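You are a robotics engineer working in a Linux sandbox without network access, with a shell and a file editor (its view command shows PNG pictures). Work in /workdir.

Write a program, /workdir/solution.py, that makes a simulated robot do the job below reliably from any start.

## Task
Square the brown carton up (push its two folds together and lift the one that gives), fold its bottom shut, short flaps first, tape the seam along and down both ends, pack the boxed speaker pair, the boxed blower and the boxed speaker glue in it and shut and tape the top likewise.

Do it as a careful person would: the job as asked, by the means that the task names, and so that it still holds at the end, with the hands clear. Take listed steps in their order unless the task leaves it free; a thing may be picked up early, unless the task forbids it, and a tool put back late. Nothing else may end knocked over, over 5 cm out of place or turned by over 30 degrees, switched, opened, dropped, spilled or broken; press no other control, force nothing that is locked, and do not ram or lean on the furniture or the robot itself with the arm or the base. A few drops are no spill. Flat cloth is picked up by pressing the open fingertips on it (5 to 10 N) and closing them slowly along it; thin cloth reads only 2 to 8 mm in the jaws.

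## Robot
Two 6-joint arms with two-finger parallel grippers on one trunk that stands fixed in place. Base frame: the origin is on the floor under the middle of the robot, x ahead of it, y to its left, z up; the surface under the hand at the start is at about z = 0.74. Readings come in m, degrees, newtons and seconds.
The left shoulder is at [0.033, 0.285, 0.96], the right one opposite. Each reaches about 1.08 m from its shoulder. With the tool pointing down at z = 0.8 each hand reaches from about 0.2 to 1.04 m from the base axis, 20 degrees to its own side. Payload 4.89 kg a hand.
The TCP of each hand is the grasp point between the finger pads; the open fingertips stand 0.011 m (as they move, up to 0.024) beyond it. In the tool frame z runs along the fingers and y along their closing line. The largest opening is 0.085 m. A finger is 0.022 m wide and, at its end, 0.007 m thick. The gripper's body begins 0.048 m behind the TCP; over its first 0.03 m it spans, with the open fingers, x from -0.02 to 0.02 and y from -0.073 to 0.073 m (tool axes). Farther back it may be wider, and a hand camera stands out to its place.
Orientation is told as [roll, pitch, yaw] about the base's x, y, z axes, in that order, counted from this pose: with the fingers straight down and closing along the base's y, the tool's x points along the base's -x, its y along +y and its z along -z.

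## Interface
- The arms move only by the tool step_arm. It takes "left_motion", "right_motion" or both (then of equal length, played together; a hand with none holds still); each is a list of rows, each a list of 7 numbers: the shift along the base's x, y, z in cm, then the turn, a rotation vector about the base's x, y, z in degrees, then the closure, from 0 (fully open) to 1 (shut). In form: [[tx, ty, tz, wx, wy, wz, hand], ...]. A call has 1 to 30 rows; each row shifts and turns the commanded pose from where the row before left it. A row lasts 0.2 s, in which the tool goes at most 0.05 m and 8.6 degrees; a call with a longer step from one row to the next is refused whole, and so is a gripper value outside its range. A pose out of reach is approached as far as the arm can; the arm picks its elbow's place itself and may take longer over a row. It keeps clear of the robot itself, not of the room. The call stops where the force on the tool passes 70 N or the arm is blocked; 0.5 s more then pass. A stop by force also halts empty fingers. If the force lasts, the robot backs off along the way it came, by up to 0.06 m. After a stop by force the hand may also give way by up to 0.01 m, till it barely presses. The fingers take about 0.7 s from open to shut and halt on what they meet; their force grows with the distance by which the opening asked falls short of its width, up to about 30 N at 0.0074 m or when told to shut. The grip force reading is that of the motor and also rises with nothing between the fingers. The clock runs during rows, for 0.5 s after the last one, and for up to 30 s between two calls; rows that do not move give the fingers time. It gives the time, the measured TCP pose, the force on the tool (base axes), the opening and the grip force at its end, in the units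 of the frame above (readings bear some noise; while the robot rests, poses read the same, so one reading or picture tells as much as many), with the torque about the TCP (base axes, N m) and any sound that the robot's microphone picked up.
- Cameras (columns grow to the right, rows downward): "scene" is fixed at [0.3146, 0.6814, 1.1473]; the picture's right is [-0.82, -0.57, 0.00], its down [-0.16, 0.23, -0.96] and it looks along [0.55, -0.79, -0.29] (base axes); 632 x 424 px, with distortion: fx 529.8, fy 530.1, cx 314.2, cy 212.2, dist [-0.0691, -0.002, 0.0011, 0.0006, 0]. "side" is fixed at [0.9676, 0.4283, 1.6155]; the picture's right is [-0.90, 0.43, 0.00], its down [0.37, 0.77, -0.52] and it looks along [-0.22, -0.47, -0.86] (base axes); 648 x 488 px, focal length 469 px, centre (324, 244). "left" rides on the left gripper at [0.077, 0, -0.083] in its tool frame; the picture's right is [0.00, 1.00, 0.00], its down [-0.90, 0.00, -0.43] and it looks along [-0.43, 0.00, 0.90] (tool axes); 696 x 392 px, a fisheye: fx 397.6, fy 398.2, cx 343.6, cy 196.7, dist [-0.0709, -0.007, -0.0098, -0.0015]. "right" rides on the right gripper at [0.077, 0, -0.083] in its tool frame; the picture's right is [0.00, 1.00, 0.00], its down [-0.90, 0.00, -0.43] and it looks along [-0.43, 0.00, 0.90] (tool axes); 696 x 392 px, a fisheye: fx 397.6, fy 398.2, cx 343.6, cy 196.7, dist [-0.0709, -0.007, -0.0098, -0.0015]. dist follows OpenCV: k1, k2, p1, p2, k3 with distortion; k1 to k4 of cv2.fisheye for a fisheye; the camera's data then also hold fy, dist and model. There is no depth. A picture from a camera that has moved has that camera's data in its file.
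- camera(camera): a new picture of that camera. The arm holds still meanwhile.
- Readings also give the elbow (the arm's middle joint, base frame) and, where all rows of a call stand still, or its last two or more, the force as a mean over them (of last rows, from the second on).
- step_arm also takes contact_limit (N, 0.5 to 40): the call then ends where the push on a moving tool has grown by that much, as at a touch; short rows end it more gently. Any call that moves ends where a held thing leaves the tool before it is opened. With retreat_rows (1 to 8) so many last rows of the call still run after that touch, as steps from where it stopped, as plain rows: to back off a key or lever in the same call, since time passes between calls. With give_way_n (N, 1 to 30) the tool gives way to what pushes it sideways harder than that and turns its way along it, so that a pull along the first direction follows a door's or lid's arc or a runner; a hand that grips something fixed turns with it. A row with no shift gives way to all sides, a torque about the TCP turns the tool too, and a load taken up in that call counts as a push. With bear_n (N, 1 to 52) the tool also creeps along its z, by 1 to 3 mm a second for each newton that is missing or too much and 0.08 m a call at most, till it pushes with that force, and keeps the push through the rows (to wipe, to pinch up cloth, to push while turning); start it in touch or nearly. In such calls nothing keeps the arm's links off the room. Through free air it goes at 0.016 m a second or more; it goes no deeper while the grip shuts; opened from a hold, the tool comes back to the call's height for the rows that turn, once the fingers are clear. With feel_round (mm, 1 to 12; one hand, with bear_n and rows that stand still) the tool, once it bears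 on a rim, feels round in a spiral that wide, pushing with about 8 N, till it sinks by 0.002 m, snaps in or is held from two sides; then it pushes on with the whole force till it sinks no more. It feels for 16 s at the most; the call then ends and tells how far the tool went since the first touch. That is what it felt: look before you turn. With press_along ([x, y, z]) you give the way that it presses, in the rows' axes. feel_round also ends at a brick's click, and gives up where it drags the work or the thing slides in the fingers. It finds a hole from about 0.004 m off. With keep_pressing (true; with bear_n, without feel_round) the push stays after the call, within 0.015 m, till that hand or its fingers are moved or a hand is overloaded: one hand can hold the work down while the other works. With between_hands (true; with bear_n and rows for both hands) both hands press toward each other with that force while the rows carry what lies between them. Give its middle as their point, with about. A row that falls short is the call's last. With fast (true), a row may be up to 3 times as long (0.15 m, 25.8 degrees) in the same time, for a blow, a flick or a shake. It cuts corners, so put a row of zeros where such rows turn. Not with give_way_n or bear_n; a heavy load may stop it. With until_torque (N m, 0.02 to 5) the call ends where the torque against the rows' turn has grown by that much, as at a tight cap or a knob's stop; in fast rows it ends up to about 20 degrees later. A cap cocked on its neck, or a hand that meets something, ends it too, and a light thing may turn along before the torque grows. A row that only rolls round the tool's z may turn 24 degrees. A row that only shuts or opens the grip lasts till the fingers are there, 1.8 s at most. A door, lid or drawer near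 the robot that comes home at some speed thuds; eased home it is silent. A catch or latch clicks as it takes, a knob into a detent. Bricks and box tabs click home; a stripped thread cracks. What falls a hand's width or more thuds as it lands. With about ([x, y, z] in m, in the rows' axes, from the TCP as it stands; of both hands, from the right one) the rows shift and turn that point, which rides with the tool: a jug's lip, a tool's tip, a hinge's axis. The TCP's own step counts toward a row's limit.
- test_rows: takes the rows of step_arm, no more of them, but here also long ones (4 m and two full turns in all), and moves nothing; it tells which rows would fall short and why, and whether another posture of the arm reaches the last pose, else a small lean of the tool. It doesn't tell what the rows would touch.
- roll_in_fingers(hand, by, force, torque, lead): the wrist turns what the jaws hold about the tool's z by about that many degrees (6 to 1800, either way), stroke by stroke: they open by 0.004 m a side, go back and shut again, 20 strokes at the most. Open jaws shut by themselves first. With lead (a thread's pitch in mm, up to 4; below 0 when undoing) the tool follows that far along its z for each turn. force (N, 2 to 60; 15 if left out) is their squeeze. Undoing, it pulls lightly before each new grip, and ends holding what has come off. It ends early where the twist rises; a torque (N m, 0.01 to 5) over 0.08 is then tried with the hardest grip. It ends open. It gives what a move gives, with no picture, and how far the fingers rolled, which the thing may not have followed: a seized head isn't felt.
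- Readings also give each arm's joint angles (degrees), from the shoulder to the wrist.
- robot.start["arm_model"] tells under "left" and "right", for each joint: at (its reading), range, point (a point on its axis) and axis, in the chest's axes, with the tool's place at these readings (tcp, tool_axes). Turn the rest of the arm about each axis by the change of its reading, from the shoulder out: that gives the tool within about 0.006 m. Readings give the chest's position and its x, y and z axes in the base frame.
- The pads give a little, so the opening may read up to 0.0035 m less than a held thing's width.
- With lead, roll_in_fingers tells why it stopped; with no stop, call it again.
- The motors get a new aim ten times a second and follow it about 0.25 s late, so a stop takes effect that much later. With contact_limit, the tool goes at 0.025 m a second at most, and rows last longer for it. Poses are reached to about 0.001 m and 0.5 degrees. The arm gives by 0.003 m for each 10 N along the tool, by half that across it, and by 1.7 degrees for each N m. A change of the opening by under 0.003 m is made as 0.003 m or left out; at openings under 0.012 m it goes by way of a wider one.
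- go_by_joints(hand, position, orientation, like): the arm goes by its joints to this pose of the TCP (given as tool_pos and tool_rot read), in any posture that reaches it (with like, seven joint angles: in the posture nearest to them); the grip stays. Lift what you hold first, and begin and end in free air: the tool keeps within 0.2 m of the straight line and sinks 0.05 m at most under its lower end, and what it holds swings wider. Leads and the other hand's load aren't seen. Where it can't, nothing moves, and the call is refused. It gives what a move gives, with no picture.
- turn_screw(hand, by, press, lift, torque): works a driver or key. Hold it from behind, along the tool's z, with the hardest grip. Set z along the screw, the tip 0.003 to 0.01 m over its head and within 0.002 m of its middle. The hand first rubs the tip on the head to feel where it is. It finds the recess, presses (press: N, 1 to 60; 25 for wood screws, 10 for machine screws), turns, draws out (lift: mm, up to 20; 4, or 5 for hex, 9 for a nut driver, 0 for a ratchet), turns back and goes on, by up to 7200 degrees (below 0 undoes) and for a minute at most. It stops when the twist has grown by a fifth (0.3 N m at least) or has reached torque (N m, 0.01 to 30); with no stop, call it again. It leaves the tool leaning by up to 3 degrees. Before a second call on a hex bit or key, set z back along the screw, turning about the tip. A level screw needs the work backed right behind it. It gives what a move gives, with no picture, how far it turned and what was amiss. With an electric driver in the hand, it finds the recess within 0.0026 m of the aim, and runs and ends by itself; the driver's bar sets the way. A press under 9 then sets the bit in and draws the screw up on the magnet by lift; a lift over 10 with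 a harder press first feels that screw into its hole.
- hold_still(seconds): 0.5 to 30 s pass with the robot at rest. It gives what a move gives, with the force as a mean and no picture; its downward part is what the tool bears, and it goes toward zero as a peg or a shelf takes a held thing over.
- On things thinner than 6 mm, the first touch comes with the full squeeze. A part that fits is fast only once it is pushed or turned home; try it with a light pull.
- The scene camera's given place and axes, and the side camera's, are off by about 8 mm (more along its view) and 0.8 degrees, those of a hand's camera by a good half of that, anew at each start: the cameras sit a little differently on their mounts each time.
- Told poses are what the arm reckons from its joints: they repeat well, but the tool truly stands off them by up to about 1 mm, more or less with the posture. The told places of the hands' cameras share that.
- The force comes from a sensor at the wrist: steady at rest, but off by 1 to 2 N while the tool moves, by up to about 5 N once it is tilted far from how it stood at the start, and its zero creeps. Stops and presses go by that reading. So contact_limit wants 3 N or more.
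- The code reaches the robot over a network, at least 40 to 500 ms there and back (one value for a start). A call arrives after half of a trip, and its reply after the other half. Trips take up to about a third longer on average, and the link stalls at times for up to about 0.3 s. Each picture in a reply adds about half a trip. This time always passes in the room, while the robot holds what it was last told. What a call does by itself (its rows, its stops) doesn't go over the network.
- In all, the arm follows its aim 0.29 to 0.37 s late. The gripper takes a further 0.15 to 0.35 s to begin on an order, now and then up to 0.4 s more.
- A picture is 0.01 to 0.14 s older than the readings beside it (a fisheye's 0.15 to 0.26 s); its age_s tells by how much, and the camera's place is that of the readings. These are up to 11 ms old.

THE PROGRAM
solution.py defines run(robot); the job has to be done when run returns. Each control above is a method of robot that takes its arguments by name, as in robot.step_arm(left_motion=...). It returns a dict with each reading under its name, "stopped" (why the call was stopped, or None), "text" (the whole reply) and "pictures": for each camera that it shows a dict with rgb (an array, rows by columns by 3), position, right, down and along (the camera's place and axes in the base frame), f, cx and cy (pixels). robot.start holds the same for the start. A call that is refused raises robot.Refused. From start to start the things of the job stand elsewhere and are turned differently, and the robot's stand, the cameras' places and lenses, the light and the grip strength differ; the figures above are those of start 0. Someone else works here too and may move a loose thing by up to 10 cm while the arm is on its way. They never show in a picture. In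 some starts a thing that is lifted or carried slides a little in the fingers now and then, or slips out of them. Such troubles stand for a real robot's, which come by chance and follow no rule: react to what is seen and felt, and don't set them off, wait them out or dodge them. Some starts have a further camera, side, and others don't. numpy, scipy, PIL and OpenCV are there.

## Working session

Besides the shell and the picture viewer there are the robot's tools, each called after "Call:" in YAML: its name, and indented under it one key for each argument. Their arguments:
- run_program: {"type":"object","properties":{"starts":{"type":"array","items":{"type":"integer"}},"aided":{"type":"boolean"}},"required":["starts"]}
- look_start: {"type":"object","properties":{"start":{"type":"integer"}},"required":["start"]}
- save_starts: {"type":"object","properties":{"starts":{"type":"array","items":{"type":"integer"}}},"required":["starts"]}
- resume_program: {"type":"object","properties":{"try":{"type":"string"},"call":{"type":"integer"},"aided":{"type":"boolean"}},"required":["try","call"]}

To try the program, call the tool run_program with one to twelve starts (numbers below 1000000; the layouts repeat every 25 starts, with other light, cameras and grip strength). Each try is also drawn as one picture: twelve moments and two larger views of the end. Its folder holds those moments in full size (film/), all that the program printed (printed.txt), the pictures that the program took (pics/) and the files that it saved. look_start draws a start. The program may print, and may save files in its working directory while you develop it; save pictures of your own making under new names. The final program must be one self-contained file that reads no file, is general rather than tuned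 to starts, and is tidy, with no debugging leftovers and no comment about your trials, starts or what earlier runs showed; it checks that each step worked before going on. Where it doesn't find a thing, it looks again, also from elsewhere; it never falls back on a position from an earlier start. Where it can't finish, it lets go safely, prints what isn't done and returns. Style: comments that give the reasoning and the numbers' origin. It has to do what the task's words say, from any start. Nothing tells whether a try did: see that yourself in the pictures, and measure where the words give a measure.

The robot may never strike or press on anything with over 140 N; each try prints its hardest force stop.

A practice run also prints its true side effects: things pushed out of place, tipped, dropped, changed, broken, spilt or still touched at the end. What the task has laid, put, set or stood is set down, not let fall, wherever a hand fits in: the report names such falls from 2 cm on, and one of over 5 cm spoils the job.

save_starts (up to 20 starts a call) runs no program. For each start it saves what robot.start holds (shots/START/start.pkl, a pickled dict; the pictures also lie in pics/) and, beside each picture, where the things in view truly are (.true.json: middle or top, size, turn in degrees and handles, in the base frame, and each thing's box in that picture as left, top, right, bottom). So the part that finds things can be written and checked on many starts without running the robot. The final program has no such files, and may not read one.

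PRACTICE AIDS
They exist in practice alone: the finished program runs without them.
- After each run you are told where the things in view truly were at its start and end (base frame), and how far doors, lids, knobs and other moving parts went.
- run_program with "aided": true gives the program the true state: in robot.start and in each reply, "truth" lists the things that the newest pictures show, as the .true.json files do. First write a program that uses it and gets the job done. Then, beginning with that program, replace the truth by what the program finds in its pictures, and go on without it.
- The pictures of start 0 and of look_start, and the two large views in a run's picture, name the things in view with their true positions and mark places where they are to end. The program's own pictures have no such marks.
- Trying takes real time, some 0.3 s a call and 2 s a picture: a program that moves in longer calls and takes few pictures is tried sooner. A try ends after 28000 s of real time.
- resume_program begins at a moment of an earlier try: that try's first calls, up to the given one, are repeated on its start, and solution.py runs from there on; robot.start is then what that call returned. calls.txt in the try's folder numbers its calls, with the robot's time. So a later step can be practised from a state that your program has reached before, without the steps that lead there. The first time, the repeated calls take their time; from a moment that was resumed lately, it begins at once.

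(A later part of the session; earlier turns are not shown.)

```bash
cd /workdir; cat src/b_arms.py; cat src/z_dev.py
```

```text
# ---------------------------------------------------------------------------------------------
# The arms
# ---------------------------------------------------------------------------------------------

HANDS = ('left', 'right')
SIDE = {'left': 1, 'right': -1}
DOWN = np.diag([-1.0, 1.0, -1.0])  # tool axes at roll = pitch = yaw = 0
MIRROR = np.diag([1.0, -1.0, 1.0])
WIDE = 0.085                       # the largest opening
SHOULDER = vec(0.06, -0.42, 0.96)  # where the right arm's first two axes cross (arm_model)
STRETCH = 0.805                    # upper arm and forearm add up to 0.817; keep a little in hand
MOST_SPIN = 170                    # the last joint goes to 175
MOST_ASIDE = 0.66                  # for the wrist; the forearm stands out 0.2 further, and a wall may be near

# A pose of a hand: TCP, tool axes, opening, and the least number of rows to get there.
# What is left as None stays as it was.
Pose = namedtuple('Pose', 'p R width rows', defaults=(None, None, None, 1))


def tips(point, R, width, edge=0.0):
    """The pose that has the fingertips at point; edge picks a spot along their 22 mm width.

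    The tips stand 11 mm beyond the TCP when open and swing out to 24.5 mm as they shut.
    """
    length = 0.0245 - 0.0135 * (width / WIDE) ** 2.2
    return Pose(point - R @ vec(edge, 0, length), R, width)


def aloft(x, y, z, heading=0, lean=0):
    return Pose(vec(x, y, z), rot(Z, heading) @ rot(Y, -lean) @ DOWN, WIDE)


PARKED = {'left': aloft(0.6, 0.3, 1.1), 'right': aloft(0.6, -0.5, 1.1)}


def raised(pose, height):
    return pose._replace(p=pose.p + height * Z)


def posture(hand, pose):
    """The arm's heading and three wrist angles at a pose, and the span from shoulder to wrist.

    From arm_model: the wrist's centre lies 0.242 behind the TCP and 0.134 beside the plane of the
    arm, and the forearm ends 0.1 short of it. The left arm is the mirror image of the right.
    """
    p, R = (MIRROR @ pose.p, MIRROR @ pose.R @ MIRROR) if hand == 'left' else pose[:2]
    wrist = p - 0.242 * R[:, 2] - SHOULDER
    heading = bearing(wrist) - math.degrees(math.asin(min(1, 0.134 / norm(wrist[:2]))))
    ahead, beside = rot(Z, heading)[:, :2].T
    link = unit(np.cross(R[:, 2], beside))
    pitch = bearing((link @ ahead, -link[2]))
    swing = math.degrees(math.acos(R[:, 2] @ beside))
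    spin = bearing((-link @ R[:, 0], np.cross(R[:, 0], link) @ R[:, 2]))
    forearm = wrist - 0.1 * link
    return vec(heading, pitch, swing, spin), math.hypot(forearm @ ahead, forearm[2])


def axes_of(hand, angles):
    """The tool axes that belong to the angles of posture()."""
    R = rot(Z, angles[0]) @ rot(Y, angles[1]) @ rot(X, 90 - angles[2]) @ DOWN @ rot(Z, angles[3])
    return MIRROR @ R @ MIRROR if hand == 'left' else R


def span(hand, pose):
    return posture(hand, pose)[1]


def overreach(hand, pose):
    """By how much a pose lies out of reach; a degree beyond the wrist's range counts as a millimetre."""
    (_, _, swing, spin), length = posture(hand, pose)
    return max(0, length - STRETCH + 0.005, abs(pose.p[1] - 0.242 * pose.R[1, 2]) - MOST_ASIDE,
               (abs(spin) - MOST_SPIN) / 1000, (abs(swing - 90) - 75) / 1000)


def outward(hand, point):
    """The level direction from a hand's shoulder to a point."""
    shoulder = MIRROR @ SHOULDER if hand == 'left' else SHOULDER
    return unit((point - shoulder) * vec(1, 1, 0))


def within_reach(hand, pose):
    """The pose, drawn toward the shoulder as far as is needed to reach it."""
    for _ in range(3):
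        excess = span(hand, pose) - STRETCH
        if excess > 0:
            pose = pose._replace(p=pose.p - excess * outward(hand, pose.p))
    return pose


def between(hand, a, b, count):
    """count poses from just after a up to b. Wide turns follow the joints, to stay in their range."""
    shares = np.arange(1, count + 1) / count
    turn = turn_between(a.R, b.R)
    first, last = posture(hand, a)[0], posture(hand, b)[0]
    if norm(turn) > 40 or abs(last[3] - first[3]) > 180:
        axes = [axes_of(hand, blend(first, last, k)) for k in shares]
    else:
        axes = [rotation(turn * k) @ a.R for k in shares]
    return [Pose(blend(a.p, b.p, k), R, b.width) for k, R in zip(shares, axes)]


def rows_needed(hand, a, b, step, turn):
    axes = [a.R] + [pose.R for pose in between(hand, a, b, 10)]
    angle = 10.3 * max(norm(turn_between(u, v)) for u, v in zip(axes, axes[1:]))
    return max(b.rows, math.ceil(norm(b.p - a.p) / step - 1e-6), math.ceil(angle / turn - 1e-6))


class Arms:
    """Moves the hands through absolute poses and keeps what they feel and hear."""

    def __init__(self, robot):
        self.robot = robot
        self.reading = robot.start
        self.aim = {hand: self.measured(hand)._replace(width=WIDE) for hand in HANDS}
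        self.holding = {}  # for each hand that carries something, the pose in which to put it back
        self.heard = ''

    def measured(self, hand):
        R = Rotation.from_euler('xyz', self.reading[hand + '_tool_rot'], degrees=True).as_matrix()
        return Pose(vec(*self.reading[hand + '_tool_pos']), R @ DOWN, self.opening(hand))

    def opening(self, hand):
        return self.reading[hand + '_width']

    def force(self, hand):
        return vec(*self.reading[hand + '_wrist_force'])

    def adopt(self, hand):
        """Take the measured pose as the aim, as the robot does after a stop."""
        self.aim[hand] = self.measured(hand)._replace(width=self.aim[hand].width)

    def rest(self):
        """Stand still for a moment, so that poses and forces read steady."""
        self.reading = self.robot.hold_still(seconds=0.5)
        for hand in HANDS:
            # A pose adopted under load is off by what the arm gave; a free hand shows by how much.
            is_free = hand not in self.holding and norm(self.force(hand)) < 5
            if is_free and norm(self.measured(hand).p - self.aim[hand].p) > 0.0015:
                self.adopt(hand)

    def move(self, left=None, right=None, step=0.04, turn=8.0, exact=True, **options):
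        """Move through poses, by at most step and turn a row. Tells whether a touch ended it.

        Paths of equal length are played in time with each other. Unless exact, it will do to get
        as far as the joints allow.
        """
        paths = {hand: [path] if isinstance(path, Pose) else path
                 for hand, path in zip(HANDS, (left, right)) if path}
        rows = self.split(paths, step, turn)
        while any(rows.values()):
            idle = {hand: [self.aim[hand]] for hand in HANDS if hand not in rows}
            stopped, done = self.play({hand: poses[:30] for hand, poses in rows.items()}, options), 30
            lost = re.search(r'row (\d+)(?: \((\w+) hand\))?: the held thing left', stopped or '')
            for hand in list(self.holding):
                if self.opening(hand) < 0.01 or lost and lost[2] == hand:
                    del self.holding[hand]
                    raise Trouble(f'what the {hand} hand held has slipped out')
            if lost:
                # The robot takes a flap that springs off the fingers for a lost load. Go on, and
                # renew the other hand's push, which the stop has ended.
                if idle:
                    self.play(idle, {})
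                rest = {hand: poses[min(int(lost[1]), len(poses)) - 1:] for hand, poses in rows.items()}
                rows, done = self.split(rest, step, turn), 0
            elif stopped and 'contact_limit' in options and 'changed by' in stopped:
                return True
            elif stopped and not exact and not self.reading['stopped']:
                return False
            elif stopped:
                raise Trouble(stopped)
            rows = {hand: poses[done:] for hand, poses in rows.items()}
        return False

    def both(self, *pairs, **options):
        """Move both hands through pairs of poses, each given by hand."""
        return self.move(*([pair[hand] for pair in pairs] for hand in HANDS), **options)

    def one(self, hand, *poses, **options):
        return self.move(**{hand: list(poses)}, **options)

    def shift(self, hand, offset, **options):
        return self.one(hand, Pose(self.aim[hand].p + offset), **options)

    def alone(self, hand, *poses):
        """Move a hand while the other gets out of its way."""
        self.move(**{**PARKED, hand: list(poses)})

    def set_opening(self, hand, width):
        self.one(hand, Pose(width=width, rows=5))

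    def withdraw(self):
        """Ease off what is pressed or pinched but not carried, back out along the fingers and rise."""
        for hand in HANDS:
            self.adopt(hand)
        empty = [hand for hand in HANDS if hand not in self.holding]
        # Giving way by 1.5 mm a newton frees the hand; the sensor's own offset makes little of that.
        self.move(**{hand: Pose(self.aim[hand].p + np.clip(0.0015 * self.force(hand), -0.02, 0.02),
                                width=min(WIDE, self.opening(hand) + 0.012), rows=6) for hand in empty}, exact=False)
        paths = {}
        for hand, (p, R, *_) in self.aim.items():
            out = p - (0.04 * R[:, 2] if hand in empty else 0)
            paths[hand] = [Pose(out), Pose(vec(*out[:2], max(out[2], TABLE + 0.3)))]
        self.move(**paths, step=0.02, exact=False)

    def split(self, paths, step, turn):
        """One pose a row for each hand. A row out of reach would end the call, so none is."""
        legs = {}
        for hand, path in paths.items():
            stops = [self.aim[hand]]
            for pose in path:
                if hand in self.holding:
                    pose = pose._replace(width=None)
                filled = [old if new is None else new for old, new in zip(stops[-1], pose)]
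                stops.append(within_reach(hand, Pose(*filled)))
                # Quick moves go through free air and may be cut short; slow ones may not.
                if step < 0.015 and norm(stops[-1].p - filled[0]) > 0.004:
                    raise Trouble(f'{filled[0].round(2)} is too far for the {hand} hand')
            legs[hand] = list(zip(stops, stops[1:]))
        counts = {hand: [max(1, rows_needed(hand, a, b, step, turn)) for a, b in legs[hand]] for hand in legs}
        if len({len(c) for c in counts.values()}) == 1:
            counts = dict.fromkeys(legs, np.max(list(counts.values()), axis=0))
        rows = {hand: [within_reach(hand, pose) for (a, b), count in zip(legs[hand], counts[hand])
                       for pose in between(hand, a, b, count)] for hand in legs}
        longest = max(map(len, rows.values()), default=0)
        return {hand: poses + poses[-1:] * (longest - len(poses)) for hand, poses in rows.items()}

    def play(self, rows, options):
        """One call of step_arm. Gives the reason why it stopped, if it did."""
        motions = {}
        for hand, poses in rows.items():
            motions[hand + '_motion'] = [
                [float(v) for v in (*100 * (b.p - a.p), *turn_between(a.R, b.R), 1 - b.width / WIDE)]
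                for a, b in zip([self.aim[hand]] + poses, poses)]
        self.reading = self.robot.step_arm(**motions, **options)
        self.heard += ' '.join(re.findall(r'heard: .*', self.reading['text']))
        stopped = self.reading['stopped']
        self.aim.update({hand: poses[-1] for hand, poses in rows.items()})
        for hand in HANDS:
            aim, there = self.aim[hand], self.measured(hand)
            if self.reading['stopped'] or 'bear_n' in options and hand in rows:
                self.adopt(hand)
            elif norm(there.p - aim.p) > 0.02 or norm(turn_between(there.R, aim.R)) > 10:
                self.adopt(hand)
                stopped = f'the {hand} hand fell short of its aim'
        return stopped

    def press(self, hand, way, force, zero, stiffness=3300, most=0.02):
        """Move a hand along way until it pushes with that force. zero: its reading in free air.

        The stiffness (N/m) is the arm's own unless what it pushes on gives more.
        """
        gone, before = 0.0, np.inf
        for _ in range(12):
            missing = force + (self.force(hand) - zero) @ way
            if abs(missing) < max(1.2, 0.15 * force):
                return gone
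            # While the force hardly grows, something soft is giving way: take longer steps.
            eager = 2 if 0.8 * before < missing else 1
            step, before = np.clip(eager * missing / stiffness, -0.005, 0.005), abs(missing)
            gone += step
            if gone > most:
                break
            self.shift(hand, step * way, step=0.003)
        if missing > force / 2:
            raise Trouble(f'the {hand} hand found nothing to press on')
        return gone

    def squeeze(self, poses_at, gap, across, force, zero):
        """Narrow poses_at(gap) until the hands press toward each other with force. Gives the gap."""
        least = gap - 0.016
        while True:
            felt = (self.force('left') - self.force('right') - zero) @ across / 2
            if felt > 0.85 * force:
                return gap
            # Each arm gives 0.15 mm a newton across the tool.
            gap -= np.clip((force - felt) * 0.00016, 0.0005, 0.004)
            if gap < least:
                raise Trouble('nothing lies between the hands')
            self.both(poses_at(gap), step=0.002)


import pickle, io, base64, sys, traceback
class Dev:
    """wraps the robot: counts calls, keeps the truth, saves pictures and states"""
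    def __init__(s, robot, calls=0):
        s.r = robot; s.start = robot.start; s.calls = calls; s.T = {}; s.n = 0; s.shots = {}; s.take(robot.start); s.clock = 0
    def take(s, rep):
        for t in rep.get('truth') or []: s.T[t['name']] = t
        s.clock = rep.get('clock', getattr(s, 'clock', 0))
        return rep
    def __getattr__(s, name):
        def call(**kw):
            s.calls += 1; rep = s.take(getattr(s.r, name)(**kw))
            if name == 'camera': s.shots[kw['camera']] = rep['pictures'][kw['camera']]
            if name == 'step_arm':
                f = sys._getframe(1); names = []
                while f and len(names) < 2:
                    if f.f_code.co_name not in ('play', 'play2', 'move', 'both', 'one', 'shift', 'set_opening'): names.append('%s:%d' % (f.f_code.co_name, f.f_lineno))
                    f = f.f_back
                hs = [h for h in HANDS if h + '_motion' in kw]
                with open('trace.txt', 'a') as o:
                    o.write('%d %s %s %s %s %s\n' % (s.calls, '<'.join(names), ' '.join('%s p%s F%s w%.3f' % (h[0].upper(), np.round(rep[h + '_tool_pos'], 3).tolist(), np.round(rep[h + '_wrist_force']).astype(int).tolist(), rep[h + '_width']) for h in hs).replace(', ', ',') + ''.join(' o%s' % np.round(rep[h + '_wrist_force']).astype(int).tolist() for h in HANDS if h not in hs and norm(vec(*rep[h + '_wrist_force'])) > 3).replace(', ', ','), s.brief(), (rep['stopped'] or '')[:60], ' '.join(re.findall(r'heard: .*', rep['text']))))
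            return rep
        return call
    def now(s, n): return s.T.get('brown carton ' + n, {}).get('now', -1)
    def brief(s):
        c = s.T.get('brown carton')
        if not c: return ''
        return 'C%s y%.0f t%.0f a%.0f b%s t%s' % (str(c['centre']).replace(' ', ''), c['yaw'], c['tilt'], 180 - s.now('back wall'), *['/'.join('%.0f' % s.now(w + ' ' + e + ' flap') for w in ws) for e, ws in (('bottom', ('front', 'right', 'back', 'left')), ('top', ('front', 'left', 'back', 'right')))])
    def say(s, *a):
        def f(x):
            if isinstance(x, float): return '%.3f' % x if abs(x) < 1.5 else '%.1f' % x
            if isinstance(x, (tuple, list, np.ndarray)): return '(' + ' '.join(f(v) for v in x) + ')'
            return str(x)
        print('[%d]' % s.calls, *[f(x) for x in a])
    def record(s, tag, pics, poses):
        pickle.dump(dict(tag=tag, pics=pics, poses=poses, truth=s.T), open('rec_%04d_%s.pkl' % (s.calls, tag), 'wb'))
    def carton(s, stance, like):
        c = s.T['brown carton']; f = vec(*c['centre']); a = 180 - s.now('back wall')
        if stance == 'lying':
            h = c['yaw'] + 90
            return Carton(stance, Place(*(f + rot(Z, h) @ Y * 0.11)[:2], h), a)
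        m = (f + vec(*s.T['brown carton back wall']['centre'])) / 2
        e, ws = ('bottom', ('front', 'right', 'back', 'left')) if stance == 'upended' else ('top', ('front', 'left', 'back', 'right'))
        return Carton(stance, Place(m[0], m[1], nearest_angle(c['yaw'], like, 180)), a if stance == 'upended' else 180 - a, tuple(s.now(w + ' ' + e + ' flap') for w in ws))
    def place(s, n): return Place(*s.T[n]['centre'][:2], s.T[n]['yaw'])
    def boxes(s, names): return {n: s.place('boxed ' + n) for n in names}
    def gun(s): return s.place('red tape gun')
    def grip(s, p, R):
        g = s.T['red tape gun']; v = R[:, 1]
        d = vec(*g['centre']) - vec(*g['handles'][0]); u = unit(d - v * (d @ v))
        G = np.column_stack([u, v, np.cross(u, v)]); pl = G.T @ (p - vec(*g['centre'])); Rl = G.T @ R
        return Grip(pl[0], pl[1], pl[2] + 0.029, bearing((-Rl[2, 2], Rl[0, 2])))
    def judge(s, t):
        try:
            if isinstance(t, Carton):
                if t.stance == 'tipped': return ''
                tr = s.carton(t.stance, t.place.heading); p = tr.place; extra = [] if abs(tr.corner - t.corner) < 2.5 and (t.stance == 'lying' or all(abs(a - b) < 15 for a, b in zip(tr.flaps[:3], t.flaps))) else ['STATE', tr.corner, tr.flaps]
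            elif isinstance(t, Gun) and not (t.is_flat and s.T['red tape gun']['tilt'] < 3):
                g = s.T['red tape gun']; e = 1e3 * (t.at(HANDLE - 0.007 * X) - g['handles'][0]); return ['ERR', e, 'tilt', g['tilt']] if norm(e) > 8 else ''
            elif isinstance(t, Box) and abs(s.T['boxed ' + t.name]['centre'][2] - TABLE - t.size[2] / 2) > 0.003: return ['WRONG UP', s.T['boxed ' + t.name]['centre']]
            elif isinstance(t, Box) and t.on_side: return ['err', 1e3 * (vec(*t.place[:2]) - s.T['boxed ' + t.name]['centre'][:2])]
            else: p = s.gun() if isinstance(t, Gun) else s.place('boxed ' + t.name); extra = []
        except KeyError: return ''
        e = vec(t.place.x - p.x, t.place.y - p.y, nearest_angle(t.place.heading - p.heading, 0, t.period)) * (1e3, 1e3, 1)
        return ['OFF', e, *extra] if norm(e[:2]) > 3.5 or abs(e[2]) > 2.5 or extra else ''
def hook():
    shoot, find, survey, grip, attempt, bare = Eyes.shoot, Eyes.find, Eyes.survey, Eyes.grip, Job.attempt, Eyes.bare_parts
    def shoot2(self, **poses):
        DEV.shots = {}; out = shoot(self, **poses)
        if RECORD: DEV.record(sys._getframe(1).f_code.co_name, DEV.shots, {h: tuple(self.arms.measured(h)) for h in HANDS})
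        return out
    def find2(self, *guesses):
        n = DEV.calls; t = find(self, *guesses); j = DEV.judge(t); g = guesses[0]
        moved = norm(vec(*t.place[:2]) - g.place[:2]) > 0.02 or abs(nearest_angle(t.place.heading - g.place.heading, 0, t.period)) > 10
        if isinstance(t, Gun):
            if j or moved or not t.is_flat: DEV.say('gun', '%.2f %.2f h%.0f r%.0f p%.0f' % (*t.place, t.roll, t.pitch), 'n', DEV.calls - n, *j)
        elif j or moved or DEV.calls - n > 6: DEV.say('find', t, 'n', DEV.calls - n, *(['GUESS', g.place] if moved else []), *j)
        return t
    def survey2(self):
        table, c, g, bs = out = survey(self)
        DEV.say('table', table, 'C', c.place, 'G', g.place, *[x for t in (c, g, *bs) if DEV.judge(t) for x in (t.name, *DEV.judge(t))])
        return out
    def grip2(self, hand, thing, g, pictures):
        out = grip(self, hand, thing, g, pictures)
        if not out or norm(vec(*out[:3]) - g[:3]) > 0.004 or abs(out.lean - g.lean) > 4:
            DEV.say('grip', thing.name, out, 'was', g, *(['true', DEV.grip(*self.arms.measured(hand)[:2])] if hand == 'right' and 'red tape gun' in DEV.T else []))
        return out
    def attempt2(self, action, *a):
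        def act(*a):
            try: action(*a)
            except Trouble as e:
                DEV.say('at', *['%s:%d' % (f.name, f.lineno) for f in traceback.extract_tb(e.__traceback__)][1:4], DEV.brief()); raise
        return attempt(self, act, *a)
    Eyes.shoot, Eyes.find, Eyes.survey, Eyes.grip, Job.attempt = shoot2, find2, survey2, grip2, attempt2
RECORD = True
class P(pickle.Pickler):
    def persistent_id(s, o):
        if isinstance(o, Dev): return 'DEV'
        if isinstance(o, type) and globals().get(o.__name__) is o and o.__module__ == __name__: return o.__name__
class U(pickle.Unpickler):
    def persistent_load(s, n): return globals()[n]
def run(robot):
    global DEV
    DEV = Dev(robot, FROM_CALL); hook(); marks = []
    if STATE: job, T = U(io.BytesIO(base64.b64decode(STATE))).load(); DEV.T = {**T, **DEV.T}
    else: job = Job(DEV)
    if 'scratch' in globals(): return scratch(job)
    for i, (name, step) in enumerate(job.steps()):
        if i < FIRST: continue
        with open('state_%02d_%d.pkl' % (i, DEV.calls), 'wb') as o: P(o).dump((job, DEV.T))
        if i >= LAST: break
        marks.append('%d@%d' % (i, DEV.calls))
        try: step()
        except (Trouble, Lost) as e:
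            DEV.say('FAILED', e, ['%s:%d' % (f.name, f.lineno) for f in traceback.extract_tb(e.__traceback__)][1:]); break
    else: marks.append('DONE')
    if 'DONE' in marks and 'brown carton' in DEV.T:
        marks += ['OUTSIDE ' + n for n in BOXES if distance_to(vec(*DEV.T['boxed ' + n]['centre'][:2]), *footprint(job.carton)) > 0]
    DEV.say(*marks, 't=%.0f' % DEV.clock, DEV.brief())
```

```bash
cd /workdir; sed -n 120,190p runs/078_start91/trace.txt | cut -c1-200
```

```text
184 shoot:934<shoot2:1958 R p[0.742,-0.537,1.034] F[1,0,0] w0.085 C[0.701,-0.125,0.866] y-18 t90 a88 b50/89/53/91 t2/0/1/-0  
187 take_gun:1395<act:1979 R p[0.77,-0.587,0.81] F[1,1,0] w0.048 C[0.701,-0.125,0.866] y-18 t90 a88 b50/89/53/91 t2/0/1/-0  
188 take_gun:1396<act:1979 R p[0.797,-0.581,0.767] F[0,1,0] w0.048 C[0.701,-0.125,0.866] y-18 t90 a88 b50/89/53/91 t2/0/1/-0  
189 take_gun:1398<act:1979 R p[0.797,-0.581,0.768] F[1,0,0] w0.022 C[0.701,-0.125,0.866] y-18 t90 a88 b50/89/53/91 t2/0/1/-0  
190 take_gun:1402<act:1979 R p[0.797,-0.581,0.797] F[0,0,-4] w0.022 C[0.701,-0.125,0.866] y-18 t90 a88 b50/89/53/91 t2/0/1/-0  
191 run_tape:1772<act:1979 R p[0.798,-0.581,0.967] F[0,0,-5] w0.022 C[0.701,-0.125,0.866] y-18 t90 a88 b50/89/53/91 t2/0/1/-0  
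192 shoot:934<shoot2:1958 L p[0.712,-0.152,1.138] F[0,-1,-1] w0.085 R p[0.66,-0.4,1.019] F[1,0,-4] w0.022 C[0.701,-0.125,0.866] y-18 t90 a88 b50/89/53/91 t2/0/1/-0  
195 gun_grip:1035<run_tape:1773 L p[0.66,0.15,1.151] F[0,0,0] w0.085 o[1,0,-5] C[0.701,-0.125,0.866] y-18 t90 a88 b50/89/53/91 t2/0/1/-0  
196 shoot:934<shoot2:1958 L p[0.663,0.161,1.147] F[0,0,0] w0.085 o[1,0,-5] C[0.701,-0.125,0.866] y-18 t90 a88 b50/89/53/91 t2/0/1/-0  
199 tape_seam:1468<run_tape:1778 R p[0.532,-0.248,1.104] F[0,2,-5] w0.022 C[0.701,-0.125,0.866] y-18 t90 a88 b50/89/53/91 t2/0/1/-0  
201 tape_seam:1468<run_tape:1778 R p[0.548,-0.253,1.127] F[0,2,-5] w0.022 C[0.701,-0.125,0.866] y-18 t90 a88 b50/89/53/91 t2/0/1/-0  
203 tape_seam:1468<run_tape:1778 R p[0.588,-0.267,1.168] F[0,2,-6] w0.022 C[0.701,-0.125,0.866] y-18 t90 a88 b50/89/53/91 t2/0/1/-0  
205 tape_seam:1468<run_tape:1778 R p[0.663,-0.291,1.203] F[0,1,-6] w0.022 C[0.701,-0.125,0.866] y-18 t90 a88 b50/89/53/91 t2/0/1/-0  
207 hold_down:1447<tape_seam:1470 L p[0.679,-0.036,1.009] F[0,1,0] w0.081 o[0,1,-6] C[0.701,-0.125,0.866] y-18 t90 a88 b50/89/53/91 t2/0/1/-0  
208 hold_down:1449<tape_seam:1470 L p[0.679,-0.036,0.942] F[0,1,9] w0.082 o[0,2,-5] C[0.701,-0.125,0.866] y-18 t90 a87 b77/89/77/91 t2/0/1/-0  
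209 press:335<hold_down:1450 L p[0.679,-0.037,0.939] F[0,1,10] w0.083 o[0,2,-6] C[0.701,-0.125,0.866] y-18 t90 a87 b82/90/82/91 t2/0/1/-0  
210 press:335<hold_down:1450 L p[0.679,-0.037,0.934] F[1,2,11] w0.083 o[0,2,-6] C[0.701,-0.125,0.866] y-18 t90 a87 b88/90/89/91 t2/0/1/-0  
211 press:335<hold_down:1450 L p[0.68,-0.036,0.933] F[-2,3,16] w0.084 o[0,1,-6] C[0.701,-0.125,0.866] y-18 t90 a87 b90/90/90/91 t2/0/1/-0  
212 press:335<hold_down:1450 L p[0.68,-0.036,0.932] F[1,2,18] w0.084 o[0,2,-6] C[0.701,-0.125,0.866] y-18 t90 a87 b90/90/90/91 t2/0/1/-0  
213 press:335<hold_down:1450 L p[0.68,-0.037,0.932] F[1,2,20] w0.086 o[0,2,-6] C[0.701,-0.125,0.866] y-18 t90 a87 b90/90/90/91 t2/0/1/-0  
214 tape_seam:1472<run_tape:1778 R p[0.912,-0.111,1.066] F[0,1,-5] w0.022 o[1,2,20] C[0.701,-0.125,0.866] y-18 t90 a87 b90/90/90/91 t2/0/1/-0  
216 roll:1459<tape_seam:1478 R p[0.89,-0.104,1.066] F[4,0,-5] w0.022 o[1,1,20] C[0.701,-0.125,0.866] y-18 t90 a87 b90/90/90/91 t2/0/1/-0  
217 press:335<roll:1460 R p[0.886,-0.103,1.066] F[5,0,-5] w0.022 o[0,2,20] C[0.701,-0.125,0.866] y-18 t90 a87 b90/90/90/91 t2/0/1/-0  heard: rip
218 press:335<roll:1460 R p[0.884,-0.102,1.066] F[6,0,-5] w0.022 o[0,2,20] C[0.7,-0.125,0.866] y-18 t90 a87 b90/90/90/91 t2/0/1/-0  
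219 press:335<roll:1460 R p[0.882,-0.101,1.066] F[6,0,-5] w0.023 o[-1,2,20] C[0.7,-0.125,0.866] y-18 t90 a87 b90/90/90/91 t2/0/1/-0  
220 press:335<roll:1460 R p[0.879,-0.1,1.066] F[6,-1,-5] w0.023 o[-1,2,20] C[0.7,-0.125,0.867] y-18 t90 a87 b90/90/90/91 t2/0/1/-0  
221 roll:1459<tape_seam:1478 R p[0.879,-0.1,1.08] F[4,-1,-6] w0.024 o[-2,2,20] C[0.7,-0.125,0.867] y-18 t90 a87 b90/90/90/91 t2/0/1/-0  heard: rip
222 press:335<roll:1460 R p[0.875,-0.099,1.08] F[6,-1,-6] w0.024 o[-2,2,20] C[0.7,-0.125,0.867] y-18 t90 a87 b90/90/90/91 t2/0/1/-0  
223 roll:1459<tape_seam:1478 R p[0.875,-0.099,1.094] F[5,-1,-6] w0.024 o[-1,1,21] C[0.7,-0.125,0.866] y-18 t90 a87 b90/90/90/91 t2/0/1/-0  
224 press:335<roll:1460 R p[0.873,-0.098,1.094] F[5,-1,-5] w0.024 o[0,1,20] C[0.7,-0.125,0.866] y-18 t90 a87 b90/90/90/91 t2/0/1/-0  
225 press:335<roll:1460 R p[0.868,-0.097,1.094] F[6,-1,-5] w0.025 o[-1,1,19] C[0.7,-0.125,0.866] y-18 t90 a87 b90/90/90/91 t2/0/1/-0  
226 roll:1459<tape_seam:1478 R p[0.868,-0.097,1.108] F[5,-1,-6] w0.025 o[-2,1,21] C[0.7,-0.125,0.867] y-18 t90 a87 b90/90/90/91 t2/0/1/-0  
227 press:335<roll:1460 R p[0.866,-0.096,1.108] F[6,0,-6] w0.025 o[-2,2,21] C[0.7,-0.125,0.867] y-18 t90 a87 b90/90/90/91 t2/0/1/-0  
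228 press:335<roll:1460 R p[0.863,-0.096,1.108] F[6,0,-5] w0.026 o[-2,2,21] C[0.7,-0.125,0.866] y-18 t90 a87 b90/90/90/91 t2/0/1/-0  
229 press:335<roll:1460 R p[0.86,-0.094,1.108] F[6,-1,-6] w0.027 o[-3,2,21] C[0.7,-0.125,0.866] y-18 t90 a87 b90/90/90/91 t2/0/1/-0  
230 press:335<roll:1460 R p[0.856,-0.094,1.108] F[6,0,-5] w0.028 o[-2,1,20] C[0.7,-0.125,0.867] y-18 t90 a87 b90/90/90/91 t2/0/1/-0  
231 press:335<roll:1460 R p[0.854,-0.092,1.108] F[6,0,-5] w0.028 o[-3,2,21] C[0.7,-0.125,0.867] y-18 t90 a87 b90/90/90/91 t2/0/1/-0  
232 press:335<roll:1460 R p[0.851,-0.092,1.108] F[6,0,-5] w0.028 o[-2,2,22] C[0.7,-0.125,0.867] y-18 t90 a87 b90/90/90/91 t2/0/1/-0  
233 roll:1459<tape_seam:1483 R p[0.851,-0.092,1.118] F[5,0,-5] w0.029 o[-1,2,21] C[0.7,-0.125,0.867] y-18 t90 a87 b90/90/90/91 t2/0/1/-0  
234 roll:1459<tape_seam:1485 R p[0.844,-0.089,1.126] F[4,-1,0] w0.029 o[1,1,20] C[0.7,-0.125,0.866] y-18 t90 a87 b90/90/90/91 t2/0/1/-0  
235 roll:1459<tape_seam:1487 R p[0.833,-0.085,1.128] F[7,0,4] w0.030 o[2,0,20] C[0.7,-0.125,0.866] y-18 t90 a87 b90/90/90/91 t2/0/1/-0  
236 press:335<roll:1460 R p[0.833,-0.085,1.128] F[6,0,4] w0.030 o[2,0,19] C[0.7,-0.125,0.866] y-18 t90 a87 b90/90/90/91 t2/0/1/-0  
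237 press:335<roll:1460 R p[0.834,-0.085,1.128] F[7,0,2] w0.030 o[2,1,19] C[0.7,-0.125,0.866] y-18 t90 a87 b90/90/90/91 t2/0/1/-0  
238 roll:1459<tape_seam:1487 R p[0.823,-0.082,1.128] F[7,0,2] w0.032 o[1,1,20] C[0.7,-0.125,0.866] y-19 t90 a87 b90/90/90/91 t2/0/1/-0  
239 roll:1459<tape_seam:1487 R p[0.784,-0.068,1.124] F[1,1,-3] w0.022 o[1,1,19] C[0.7,-0.125,0.866] y-19 t90 a87 b90/90/90/91 t2/0/1/-0  heard: snap
240 press:335<roll:1460 R p[0.784,-0.068,1.124] F[1,0,0] w0.022 o[2,0,19] C[0.7,-0.125,0.866] y-19 t90 a87 b90/90/90/91 t2/0/1/-0  
241 press:335<roll:1460 R p[0.784,-0.068,1.124] F[2,1,4] w0.022 o[2,0,19] C[0.7,-0.125,0.866] y-19 t90 a87 b90/90/90/91 t2/0/1/-0  
242 press:335<roll:1460 R p[0.784,-0.068,1.124] F[1,1,2] w0.022 o[1,1,19] C[0.7,-0.125,0.866] y-19 t90 a87 b90/90/90/91 t2/0/1/-0  
243 tape_seam:1489<run_tape:1778 L p[0.679,-0.036,0.947] F[-1,1,2] w0.086 C[0.7,-0.125,0.866] y-19 t90 a87 b90/90/68/91 t2/0/1/-0  
244 tape_seam:1490<run_tape:1778 L p[0.679,-0.036,0.976] F[0,1,-1] w0.085 C[0.7,-0.125,0.866] y-19 t90 a87 b90/90/53/91 t2/0/1/-0  
245 hold_down:1447<tape_seam:1491 L p[0.744,0.002,0.95] F[2,0,1] w0.081 C[0.699,-0.127,0.866] y-19 t90 a87 b90/90/54/91 t2/0/-0/-0  
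246 hold_down:1449<tape_seam:1491 L p[0.743,0.0,0.941] F[0,-2,7] w0.081 o[1,2,3] C[0.7,-0.125,0.866] y-19 t90 a87 b90/90/75/91 t2/0/1/-0  
247 press:335<hold_down:1450 L p[0.743,0.0,0.937] F[0,-2,8] w0.081 o[1,2,2] C[0.7,-0.124,0.866] y-19 t90 a87 b90/90/86/91 t2/0/2/-0  
248 press:335<hold_down:1450 L p[0.743,0.0,0.935] F[-1,-3,14] w0.082 o[1,2,2] C[0.7,-0.124,0.866] y-19 t90 a87 b90/90/90/91 t2/0/2/-0  
249 press:335<hold_down:1450 L p[0.744,0.0,0.934] F[-2,-2,19] w0.083 C[0.7,-0.124,0.866] y-19 t90 a87 b90/90/90/91 t2/0/2/-0  
250 press:335<hold_down:1450 L p[0.744,0.001,0.934] F[-1,-4,20] w0.083 C[0.7,-0.124,0.866] y-19 t90 a87 b90/90/90/91 t2/0/2/-0  
251 press:335<hold_down:1450 L p[0.744,0.001,0.934] F[-2,-3,25] w0.084 C[0.701,-0.123,0.866] y-19 t90 a87 b90/90/90/91 t2/0/2/-0  
252 roll:1459<tape_seam:1497 R p[0.673,-0.033,1.125] F[0,0,-3] w0.022 o[-2,-1,24] C[0.701,-0.123,0.866] y-19 t90 a87 b66/90/90/91 t2/0/3/-0  
253 press:335<roll:1460 R p[0.673,-0.032,1.124] F[0,1,-1] w0.022 o[-2,-1,25] C[0.701,-0.123,0.866] y-19 t90 a87 b66/90/90/91 t2/0/3/-0  
254 press:335<roll:1460 R p[0.673,-0.032,1.124] F[1,1,0] w0.022 o[-1,-1,24] C[0.701,-0.123,0.866] y-19 t90 a87 b68/90/90/91 t2/0/3/-0  
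255 press:335<roll:1460 R p[0.674,-0.032,1.122] F[0,2,1] w0.022 o[-2,-1,25] C[0.701,-0.123,0.866] y-19 t90 a87 b71/90/90/91 t2/0/3/-0  
256 roll:1459<tape_seam:1497 R p[0.57,0.002,1.087] F[1,0,-3] w0.022 o[-1,-1,24] C[0.701,-0.122,0.866] y-19 t90 a87 b64/90/90/91 t2/0/3/-0  
257 press:335<roll:1460 R p[0.57,0.002,1.087] F[-1,1,0] w0.022 o[0,0,25] C[0.701,-0.122,0.866] y-19 t90 a87 b64/90/90/91 t2/0/3/-0  
258 press:335<roll:1460 R p[0.57,0.002,1.086] F[0,1,0] w0.022 o[-1,-1,24] C[0.701,-0.122,0.866] y-19 t90 a87 b64/90/90/91 t2/0/3/-0  
259 roll:1459<tape_seam:1497 R p[0.505,0.023,1.044] F[0,1,-1] w0.022 o[-1,-1,24] C[0.701,-0.122,0.866] y-19 t90 a87 b63/90/90/91 t2/0/3/-0  
260 press:335<roll:1460 R p[0.505,0.023,1.044] F[-1,2,0] w0.022 o[-1,-1,24] C[0.701,-0.122,0.866] y-19 t90 a87 b63/90/90/91 t2/0/3/-0  
261 press:335<roll:1460 R p[0.505,0.022,1.043] F[-1,2,0] w0.022 o[-1,0,24] C[0.701,-0.122,0.866] y-19 t90 a87 b63/90/90/91 t2/0/3/-0  
262 press:335<roll:1460 R p[0.506,0.023,1.042] F[-1,2,0] w0.022 o[-1,0,24] C[0.701,-0.122,0.866] y-19 t90 a87 b63/90/90/91 t2/0/3/-0  
263 press:335<roll:1460 R p[0.506,0.023,1.041] F[0,1,0] w0.022 o[-2,0,25] C[0.701,-0.122,0.866] y-19 t90 a87 b63/90/90/91 t2/0/3/-0  
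264 press:335<roll:1460 R p[0.506,0.023,1.04] F[-1,2,1] w0.022 o[-1,0,24] C[0.701,-0.122,0.866] y-19 t90 a87 b63/90/90/91 t2/0/3/-0  
265 roll:1459<tape_seam:1497 R p[0.464,0.037,1.015] F[0,2,-5] w0.022 o[-2,-1,25] C[0.701,-0.122,0.866] y-19 t90 a87 b53/90/90/91 t2/0/3/-0  
```

```bash
cd /workdir; sed -n 300,480p runs/078_start91/trace.txt | grep -E "roll|press:335<roll" | cut -c1-190 | sed -e 's/ C\[.*b\([0-9\/]*\) t[-0-9\/]*/ b\1/' | head -150
```

```text
434 roll:1459<tape_seam:1478 R p[0.891,-0.109,1.067] F[3,0,-5] w0.022 o[1,0,21] b90/90/90/91  
435 press:335<roll:1460 R p[0.887,-0.108,1.068] F[5,0,-5] w0.022 o[0,1,21] b90/90/90/91  heard: rip
436 press:335<roll:1460 R p[0.885,-0.107,1.068] F[6,-1,-4] w0.022 o[0,1,22] b90/90/90/91  
437 roll:1459<tape_seam:1478 R p[0.886,-0.107,1.082] F[4,-1,-6] w0.022 o[0,2,23] b90/90/90/91  heard: rip
438 press:335<roll:1460 R p[0.883,-0.106,1.082] F[6,-1,-5] w0.023 o[-1,2,23] b90/90/90/91  
439 roll:1459<tape_seam:1478 R p[0.883,-0.106,1.095] F[5,-1,-6] w0.023 o[-2,0,22] b90/90/90/91  
440 press:335<roll:1460 R p[0.881,-0.106,1.096] F[5,-1,-6] w0.023 o[-2,2,23] b90/90/90/91  
441 press:335<roll:1460 R p[0.877,-0.104,1.095] F[6,-1,-6] w0.024 o[-2,2,22] b90/90/90/91  
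442 roll:1459<tape_seam:1478 R p[0.877,-0.104,1.109] F[4,-1,-5] w0.024 o[0,2,20] b90/90/90/91  heard: rip
443 press:335<roll:1460 R p[0.874,-0.103,1.109] F[6,-2,-5] w0.024 o[-2,2,20] b90/90/90/91  
444 roll:1459<tape_seam:1483 R p[0.873,-0.103,1.121] F[4,-1,-3] w0.024 o[2,1,21] b90/90/90/91  
445 roll:1459<tape_seam:1485 R p[0.868,-0.102,1.125] F[3,-2,-2] w0.024 o[2,1,20] b90/90/90/91  
446 roll:1459<tape_seam:1487 R p[0.855,-0.096,1.126] F[1,0,2] w0.022 o[2,1,21] b90/90/90/91  heard: rip
447 roll:1459<tape_seam:1487 R p[0.824,-0.085,1.126] F[2,0,2] w0.022 o[2,2,20] b90/90/90/91  heard: rip
448 roll:1459<tape_seam:1487 R p[0.787,-0.072,1.125] F[1,1,2] w0.022 o[2,1,21] b90/90/90/91  heard: rip
457 roll:1459<tape_seam:1497 R p[0.676,-0.03,1.128] F[2,1,3] w0.022 o[-1,-3,19] b90/90/90/91  heard: rip
458 roll:1459<tape_seam:1497 R p[0.572,0.006,1.092] F[0,2,-2] w0.022 o[0,-2,20] b90/90/90/91  heard: rip
459 press:335<roll:1460 R p[0.572,0.006,1.092] F[0,2,0] w0.022 o[-1,-3,20] b90/90/90/91  
460 press:335<roll:1460 R p[0.572,0.007,1.091] F[0,1,2] w0.022 o[-1,-2,20] b90/90/90/91  
461 roll:1459<tape_seam:1497 R p[0.509,0.03,1.048] F[0,1,-1] w0.022 o[0,-2,20] b90/90/90/91  
462 press:335<roll:1460 R p[0.509,0.03,1.048] F[0,1,-1] w0.022 o[0,-2,20] b90/90/90/91  
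463 press:335<roll:1460 R p[0.509,0.03,1.047] F[-1,2,1] w0.022 o[0,-2,20] b90/90/90/91  
464 press:335<roll:1460 R p[0.508,0.03,1.046] F[-1,2,2] w0.022 o[-1,-2,20] b90/90/90/91  
465 roll:1459<tape_seam:1497 R p[0.468,0.046,1.023] F[1,2,-1] w0.022 o[0,-2,20] b90/90/90/91  
466 press:335<roll:1460 R p[0.468,0.045,1.022] F[0,2,0] w0.022 o[-1,-2,20] b90/90/90/91  
467 press:335<roll:1460 R p[0.468,0.045,1.021] F[-1,2,1] w0.022 o[0,-2,20] b90/90/90/91  
468 roll:1459<tape_seam:1499 R p[0.451,0.052,1.019] F[-7,4,-1] w0.022 o[-1,-2,19] b90/90/90/91  
469 roll:1459<tape_seam:1500 R p[0.447,0.053,1.012] F[0,2,-4] w0.022 o[-1,-2,21] b90/90/90/91  heard: snap
470 roll:1459<tape_seam:1501 R p[0.444,0.054,1.011] F[0,2,-5] w0.022 o[0,-2,20] b90/90/90/91  
472 roll:1459<tape_seam:1507 R p[0.448,0.053,1.006] F[-2,3,-5] w0.022 o[0,-2,20] b90/90/90/91  
473 press:335<roll:1460 R p[0.45,0.052,1.006] F[-5,4,-4] w0.022 o[0,-2,20] b90/90/90/91  
474 roll:1459<tape_seam:1507 R p[0.45,0.052,0.997] F[-4,4,-4] w0.022 o[1,-2,20] b90/90/90/91  
475 roll:1459<tape_seam:1507 R p[0.451,0.052,0.988] F[-5,4,-4] w0.022 o[-1,-2,20] b90/90/90/91  
476 roll:1459<tape_seam:1507 R p[0.451,0.052,0.985] F[-4,3,-4] w0.022 o[0,-2,20] b90/90/90/91  
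477 press:335<roll:1460 R p[0.451,0.051,0.985] F[-4,4,-4] w0.023 o[0,-2,20] b90/90/90/91  
478 press:335<roll:1460 R p[0.453,0.051,0.985] F[-5,5,-4] w0.023 o[0,-2,20] b90/90/90/91  
479 roll:1459<tape_seam:1507 R p[0.453,0.051,0.98] F[-5,4,-4] w0.023 o[0,-2,20] b90/90/90/91  
480 roll:1459<tape_seam:1507 R p[0.453,0.051,0.976] F[-5,4,-4] w0.023 o[0,-2,20] b90/90/90/91  
481 roll:1459<tape_seam:1507 R p[0.453,0.051,0.973] F[-4,4,-4] w0.023 o[0,-2,20] b90/90/90/91  
482 roll:1459<tape_seam:1507 R p[0.453,0.051,0.969] F[-4,4,-4] w0.023 o[-1,-2,22] b90/90/90/91  
483 press:335<roll:1460 R p[0.454,0.051,0.968] F[-6,4,-4] w0.023 o[1,-2,20] b90/90/90/91  
484 roll:1459<tape_seam:1514 R p[0.52,0.026,1.042] F[-1,2,-6] w0.023 o[0,-2,20] b90/90/90/91  
485 roll:1459<tape_seam:1514 R p[0.528,0.023,1.047] F[-2,2,-5] w0.023 o[-1,-1,21] b90/90/90/91  
486 roll:1459<tape_seam:1514 R p[0.537,0.019,1.052] F[-3,2,-6] w0.023 o[0,-2,20] b90/90/90/91  
487 roll:1459<tape_seam:1514 R p[0.545,0.016,1.058] F[-5,4,-2] w0.023 o[0,-2,20] b90/90/90/91  
488 roll:1459<tape_seam:1514 R p[0.554,0.014,1.063] F[-6,4,0] w0.023 o[-1,-2,21] b90/90/90/91  
489 roll:1459<tape_seam:1514 R p[0.562,0.011,1.067] F[-8,4,3] w0.024 o[0,-2,20] b90/90/90/91  
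490 roll:1459<tape_seam:1514 R p[0.572,0.007,1.071] F[-9,6,6] w0.024 o[0,-2,20] b90/90/90/91  
491 roll:1459<tape_seam:1514 R p[0.58,0.004,1.074] F[-9,5,8] w0.024 o[0,-2,20] b90/90/90/91  
492 roll:1459<tape_seam:1514 R p[0.59,0.0,1.077] F[-9,6,10] w0.025 o[1,-3,20] b90/90/90/91  
493 roll:1459<tape_seam:1514 R p[0.601,-0.003,1.078] F[-9,6,12] w0.025 o[1,-3,19] b90/90/90/91  
494 roll:1459<tape_seam:1514 R p[0.611,-0.007,1.08] F[-7,6,13] w0.026 o[0,-3,20] b90/90/90/91  
551 roll:1459<tape_seam:1478 R p[0.893,-0.105,1.067] F[4,-1,-5] w0.022 o[-1,2,19] b90/90/90/91  
552 press:335<roll:1460 R p[0.89,-0.104,1.067] F[5,-1,-6] w0.022 o[-1,2,20] b90/90/90/91  heard: rip
553 press:335<roll:1460 R p[0.888,-0.103,1.067] F[6,-1,-5] w0.022 o[-1,2,20] b90/90/90/91  
554 press:335<roll:1460 R p[0.886,-0.103,1.068] F[6,-1,-6] w0.023 o[-1,2,20] b90/90/90/91  
555 roll:1459<tape_seam:1478 R p[0.886,-0.103,1.081] F[5,-1,-6] w0.023 o[-1,2,20] b90/90/90/91  heard: rip
556 press:335<roll:1460 R p[0.884,-0.102,1.081] F[6,-1,-6] w0.023 o[-1,2,20] b90/90/90/91  
557 press:335<roll:1460 R p[0.882,-0.101,1.081] F[7,-1,-6] w0.023 o[-1,2,19] b90/90/90/91  
558 roll:1459<tape_seam:1478 R p[0.882,-0.102,1.094] F[5,-1,-6] w0.024 o[-2,2,19] b90/90/90/91  
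559 press:335<roll:1460 R p[0.88,-0.101,1.095] F[6,-1,-5] w0.024 o[-1,2,19] b90/90/90/91  
560 roll:1459<tape_seam:1478 R p[0.88,-0.101,1.108] F[6,-1,-7] w0.024 o[-2,2,20] b90/90/90/91  heard: rip
561 press:335<roll:1460 R p[0.878,-0.1,1.108] F[6,-1,-6] w0.024 o[-2,2,20] b90/90/90/91  
562 roll:1459<tape_seam:1483 R p[0.877,-0.1,1.12] F[5,-2,-2] w0.024 o[-1,2,19] b90/90/90/91  heard: rip
563 roll:1459<tape_seam:1485 R p[0.872,-0.098,1.125] F[5,-1,-3] w0.024 o[-1,2,19] b90/90/90/91  
564 roll:1459<tape_seam:1487 R p[0.86,-0.094,1.125] F[1,0,1] w0.022 o[0,2,19] b90/90/90/91  heard: rip
565 press:335<roll:1460 R p[0.86,-0.094,1.125] F[1,0,2] w0.022 o[0,2,20] b90/90/90/91  
566 roll:1459<tape_seam:1487 R p[0.825,-0.081,1.125] F[2,0,2] w0.022 o[-1,2,19] b90/90/90/91  heard: rip
567 roll:1459<tape_seam:1487 R p[0.788,-0.068,1.125] F[2,0,2] w0.022 o[0,2,19] b90/90/90/91  heard: rip
576 roll:1459<tape_seam:1497 R p[0.677,-0.029,1.128] F[2,1,4] w0.022 o[-2,-1,19] b90/90/90/91  heard: rip
577 press:335<roll:1460 R p[0.677,-0.029,1.128] F[2,1,2] w0.022 o[-2,-1,20] b90/90/90/91  
578 roll:1459<tape_seam:1497 R p[0.573,0.008,1.092] F[1,1,-1] w0.022 o[-2,-1,20] b90/90/90/91  heard: rip
579 press:335<roll:1460 R p[0.573,0.008,1.092] F[0,1,1] w0.022 o[-2,-1,19] b90/90/90/91  
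580 roll:1459<tape_seam:1497 R p[0.509,0.03,1.049] F[1,1,-1] w0.022 o[-1,-1,20] b90/90/90/91  
581 press:335<roll:1460 R p[0.509,0.03,1.049] F[1,2,0] w0.022 o[-1,-2,19] b90/90/90/91  
582 press:335<roll:1460 R p[0.509,0.03,1.048] F[0,2,1] w0.022 o[-2,-1,20] b90/90/90/91  
583 roll:1459<tape_seam:1497 R p[0.468,0.045,1.025] F[1,2,0] w0.022 o[-2,-1,20] b90/90/90/91  
584 press:335<roll:1460 R p[0.468,0.045,1.025] F[1,2,0] w0.022 o[-2,-1,20] b90/90/90/91  
585 press:335<roll:1460 R p[0.468,0.045,1.024] F[0,2,1] w0.022 o[-1,-2,18] b90/90/90/91  
586 roll:1459<tape_seam:1499 R p[0.454,0.05,1.022] F[-1,2,-2] w0.022 o[-1,-2,18] b90/90/90/91  
587 roll:1459<tape_seam:1500 R p[0.448,0.053,1.016] F[0,2,-5] w0.022 o[-2,-1,20] b90/90/90/91  heard: snap
588 roll:1459<tape_seam:1501 R p[0.445,0.053,1.01] F[0,2,-5] w0.022 o[-2,-1,20] b90/90/90/91  
590 roll:1459<tape_seam:1507 R p[0.448,0.052,1.006] F[0,2,-5] w0.022 o[-2,-1,19] b90/90/90/91  
591 press:335<roll:1460 R p[0.452,0.052,1.006] F[-4,4,-5] w0.022 o[-2,-1,20] b90/90/90/91  
592 press:335<roll:1460 R p[0.453,0.051,1.005] F[-5,4,-5] w0.023 o[-2,-1,20] b90/90/90/91  
593 press:335<roll:1460 R p[0.454,0.05,1.006] F[-5,4,-5] w0.023 o[-1,-2,18] b90/90/90/91  
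594 roll:1459<tape_seam:1507 R p[0.454,0.05,0.996] F[-4,3,-4] w0.023 o[-1,-2,18] b90/90/90/91  
595 press:335<roll:1460 R p[0.456,0.05,0.996] F[-4,4,-5] w0.023 o[-1,-1,19] b90/90/90/91  
596 press:335<roll:1460 R p[0.459,0.049,0.996] F[-5,4,-5] w0.024 o[0,-2,18] b90/90/90/91  
597 roll:1459<tape_seam:1507 R p[0.459,0.049,0.987] F[-5,4,-4] w0.024 o[-1,-1,19] b90/90/90/91  
598 press:335<roll:1460 R p[0.46,0.048,0.987] F[-5,4,-5] w0.024 o[0,-2,18] b90/90/90/91  
599 roll:1459<tape_seam:1507 R p[0.46,0.048,0.984] F[-5,4,-4] w0.024 o[-1,-1,19] b90/90/90/91  
600 press:335<roll:1460 R p[0.461,0.048,0.983] F[-5,4,-4] w0.024 o[0,-2,19] b90/90/90/91  
601 press:335<roll:1460 R p[0.462,0.047,0.984] F[-5,4,-5] w0.025 o[-1,-2,19] b90/90/90/91  
602 roll:1459<tape_seam:1507 R p[0.463,0.047,0.98] F[-5,4,-5] w0.025 o[0,-2,18] b90/90/90/91  
603 roll:1459<tape_seam:1507 R p[0.463,0.047,0.976] F[-4,4,-4] w0.025 o[1,-2,18] b90/90/90/91  
604 press:335<roll:1460 R p[0.464,0.047,0.975] F[-5,4,-4] w0.025 o[0,-2,19] b90/90/90/91  
605 roll:1459<tape_seam:1507 R p[0.464,0.047,0.972] F[-5,4,-4] w0.025 o[0,-2,18] b90/90/90/91  
606 press:335<roll:1460 R p[0.465,0.046,0.972] F[-6,4,-4] w0.025 o[0,-2,19] b90/90/90/91  
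607 roll:1459<tape_seam:1507 R p[0.465,0.047,0.967] F[-5,4,-4] w0.025 o[0,-2,19] b90/90/90/91  
608 press:335<roll:1460 R p[0.466,0.046,0.967] F[-5,4,-4] w0.025 o[0,-2,19] b90/90/90/91  
609 roll:1459<tape_seam:1514 R p[0.532,0.023,1.042] F[-2,2,-4] w0.025 o[0,-2,19] b90/90/90/91  
610 roll:1459<tape_seam:1514 R p[0.54,0.021,1.048] F[-4,3,-4] w0.025 o[0,-1,18] b90/90/90/91  
611 roll:1459<tape_seam:1514 R p[0.547,0.018,1.054] F[-7,4,0] w0.025 o[0,-2,19] b90/90/90/91  
612 roll:1459<tape_seam:1514 R p[0.556,0.014,1.058] F[-9,5,3] w0.025 o[0,-2,18] b90/90/90/91  
613 roll:1459<tape_seam:1514 R p[0.564,0.012,1.063] F[-9,5,3] w0.025 o[1,-2,18] b90/90/90/91  
614 roll:1459<tape_seam:1514 R p[0.573,0.009,1.067] F[-10,6,5] w0.026 o[0,-2,19] b90/90/90/91  
615 roll:1459<tape_seam:1514 R p[0.583,0.005,1.071] F[-10,5,7] w0.027 o[1,-2,18] b90/90/90/91  
```

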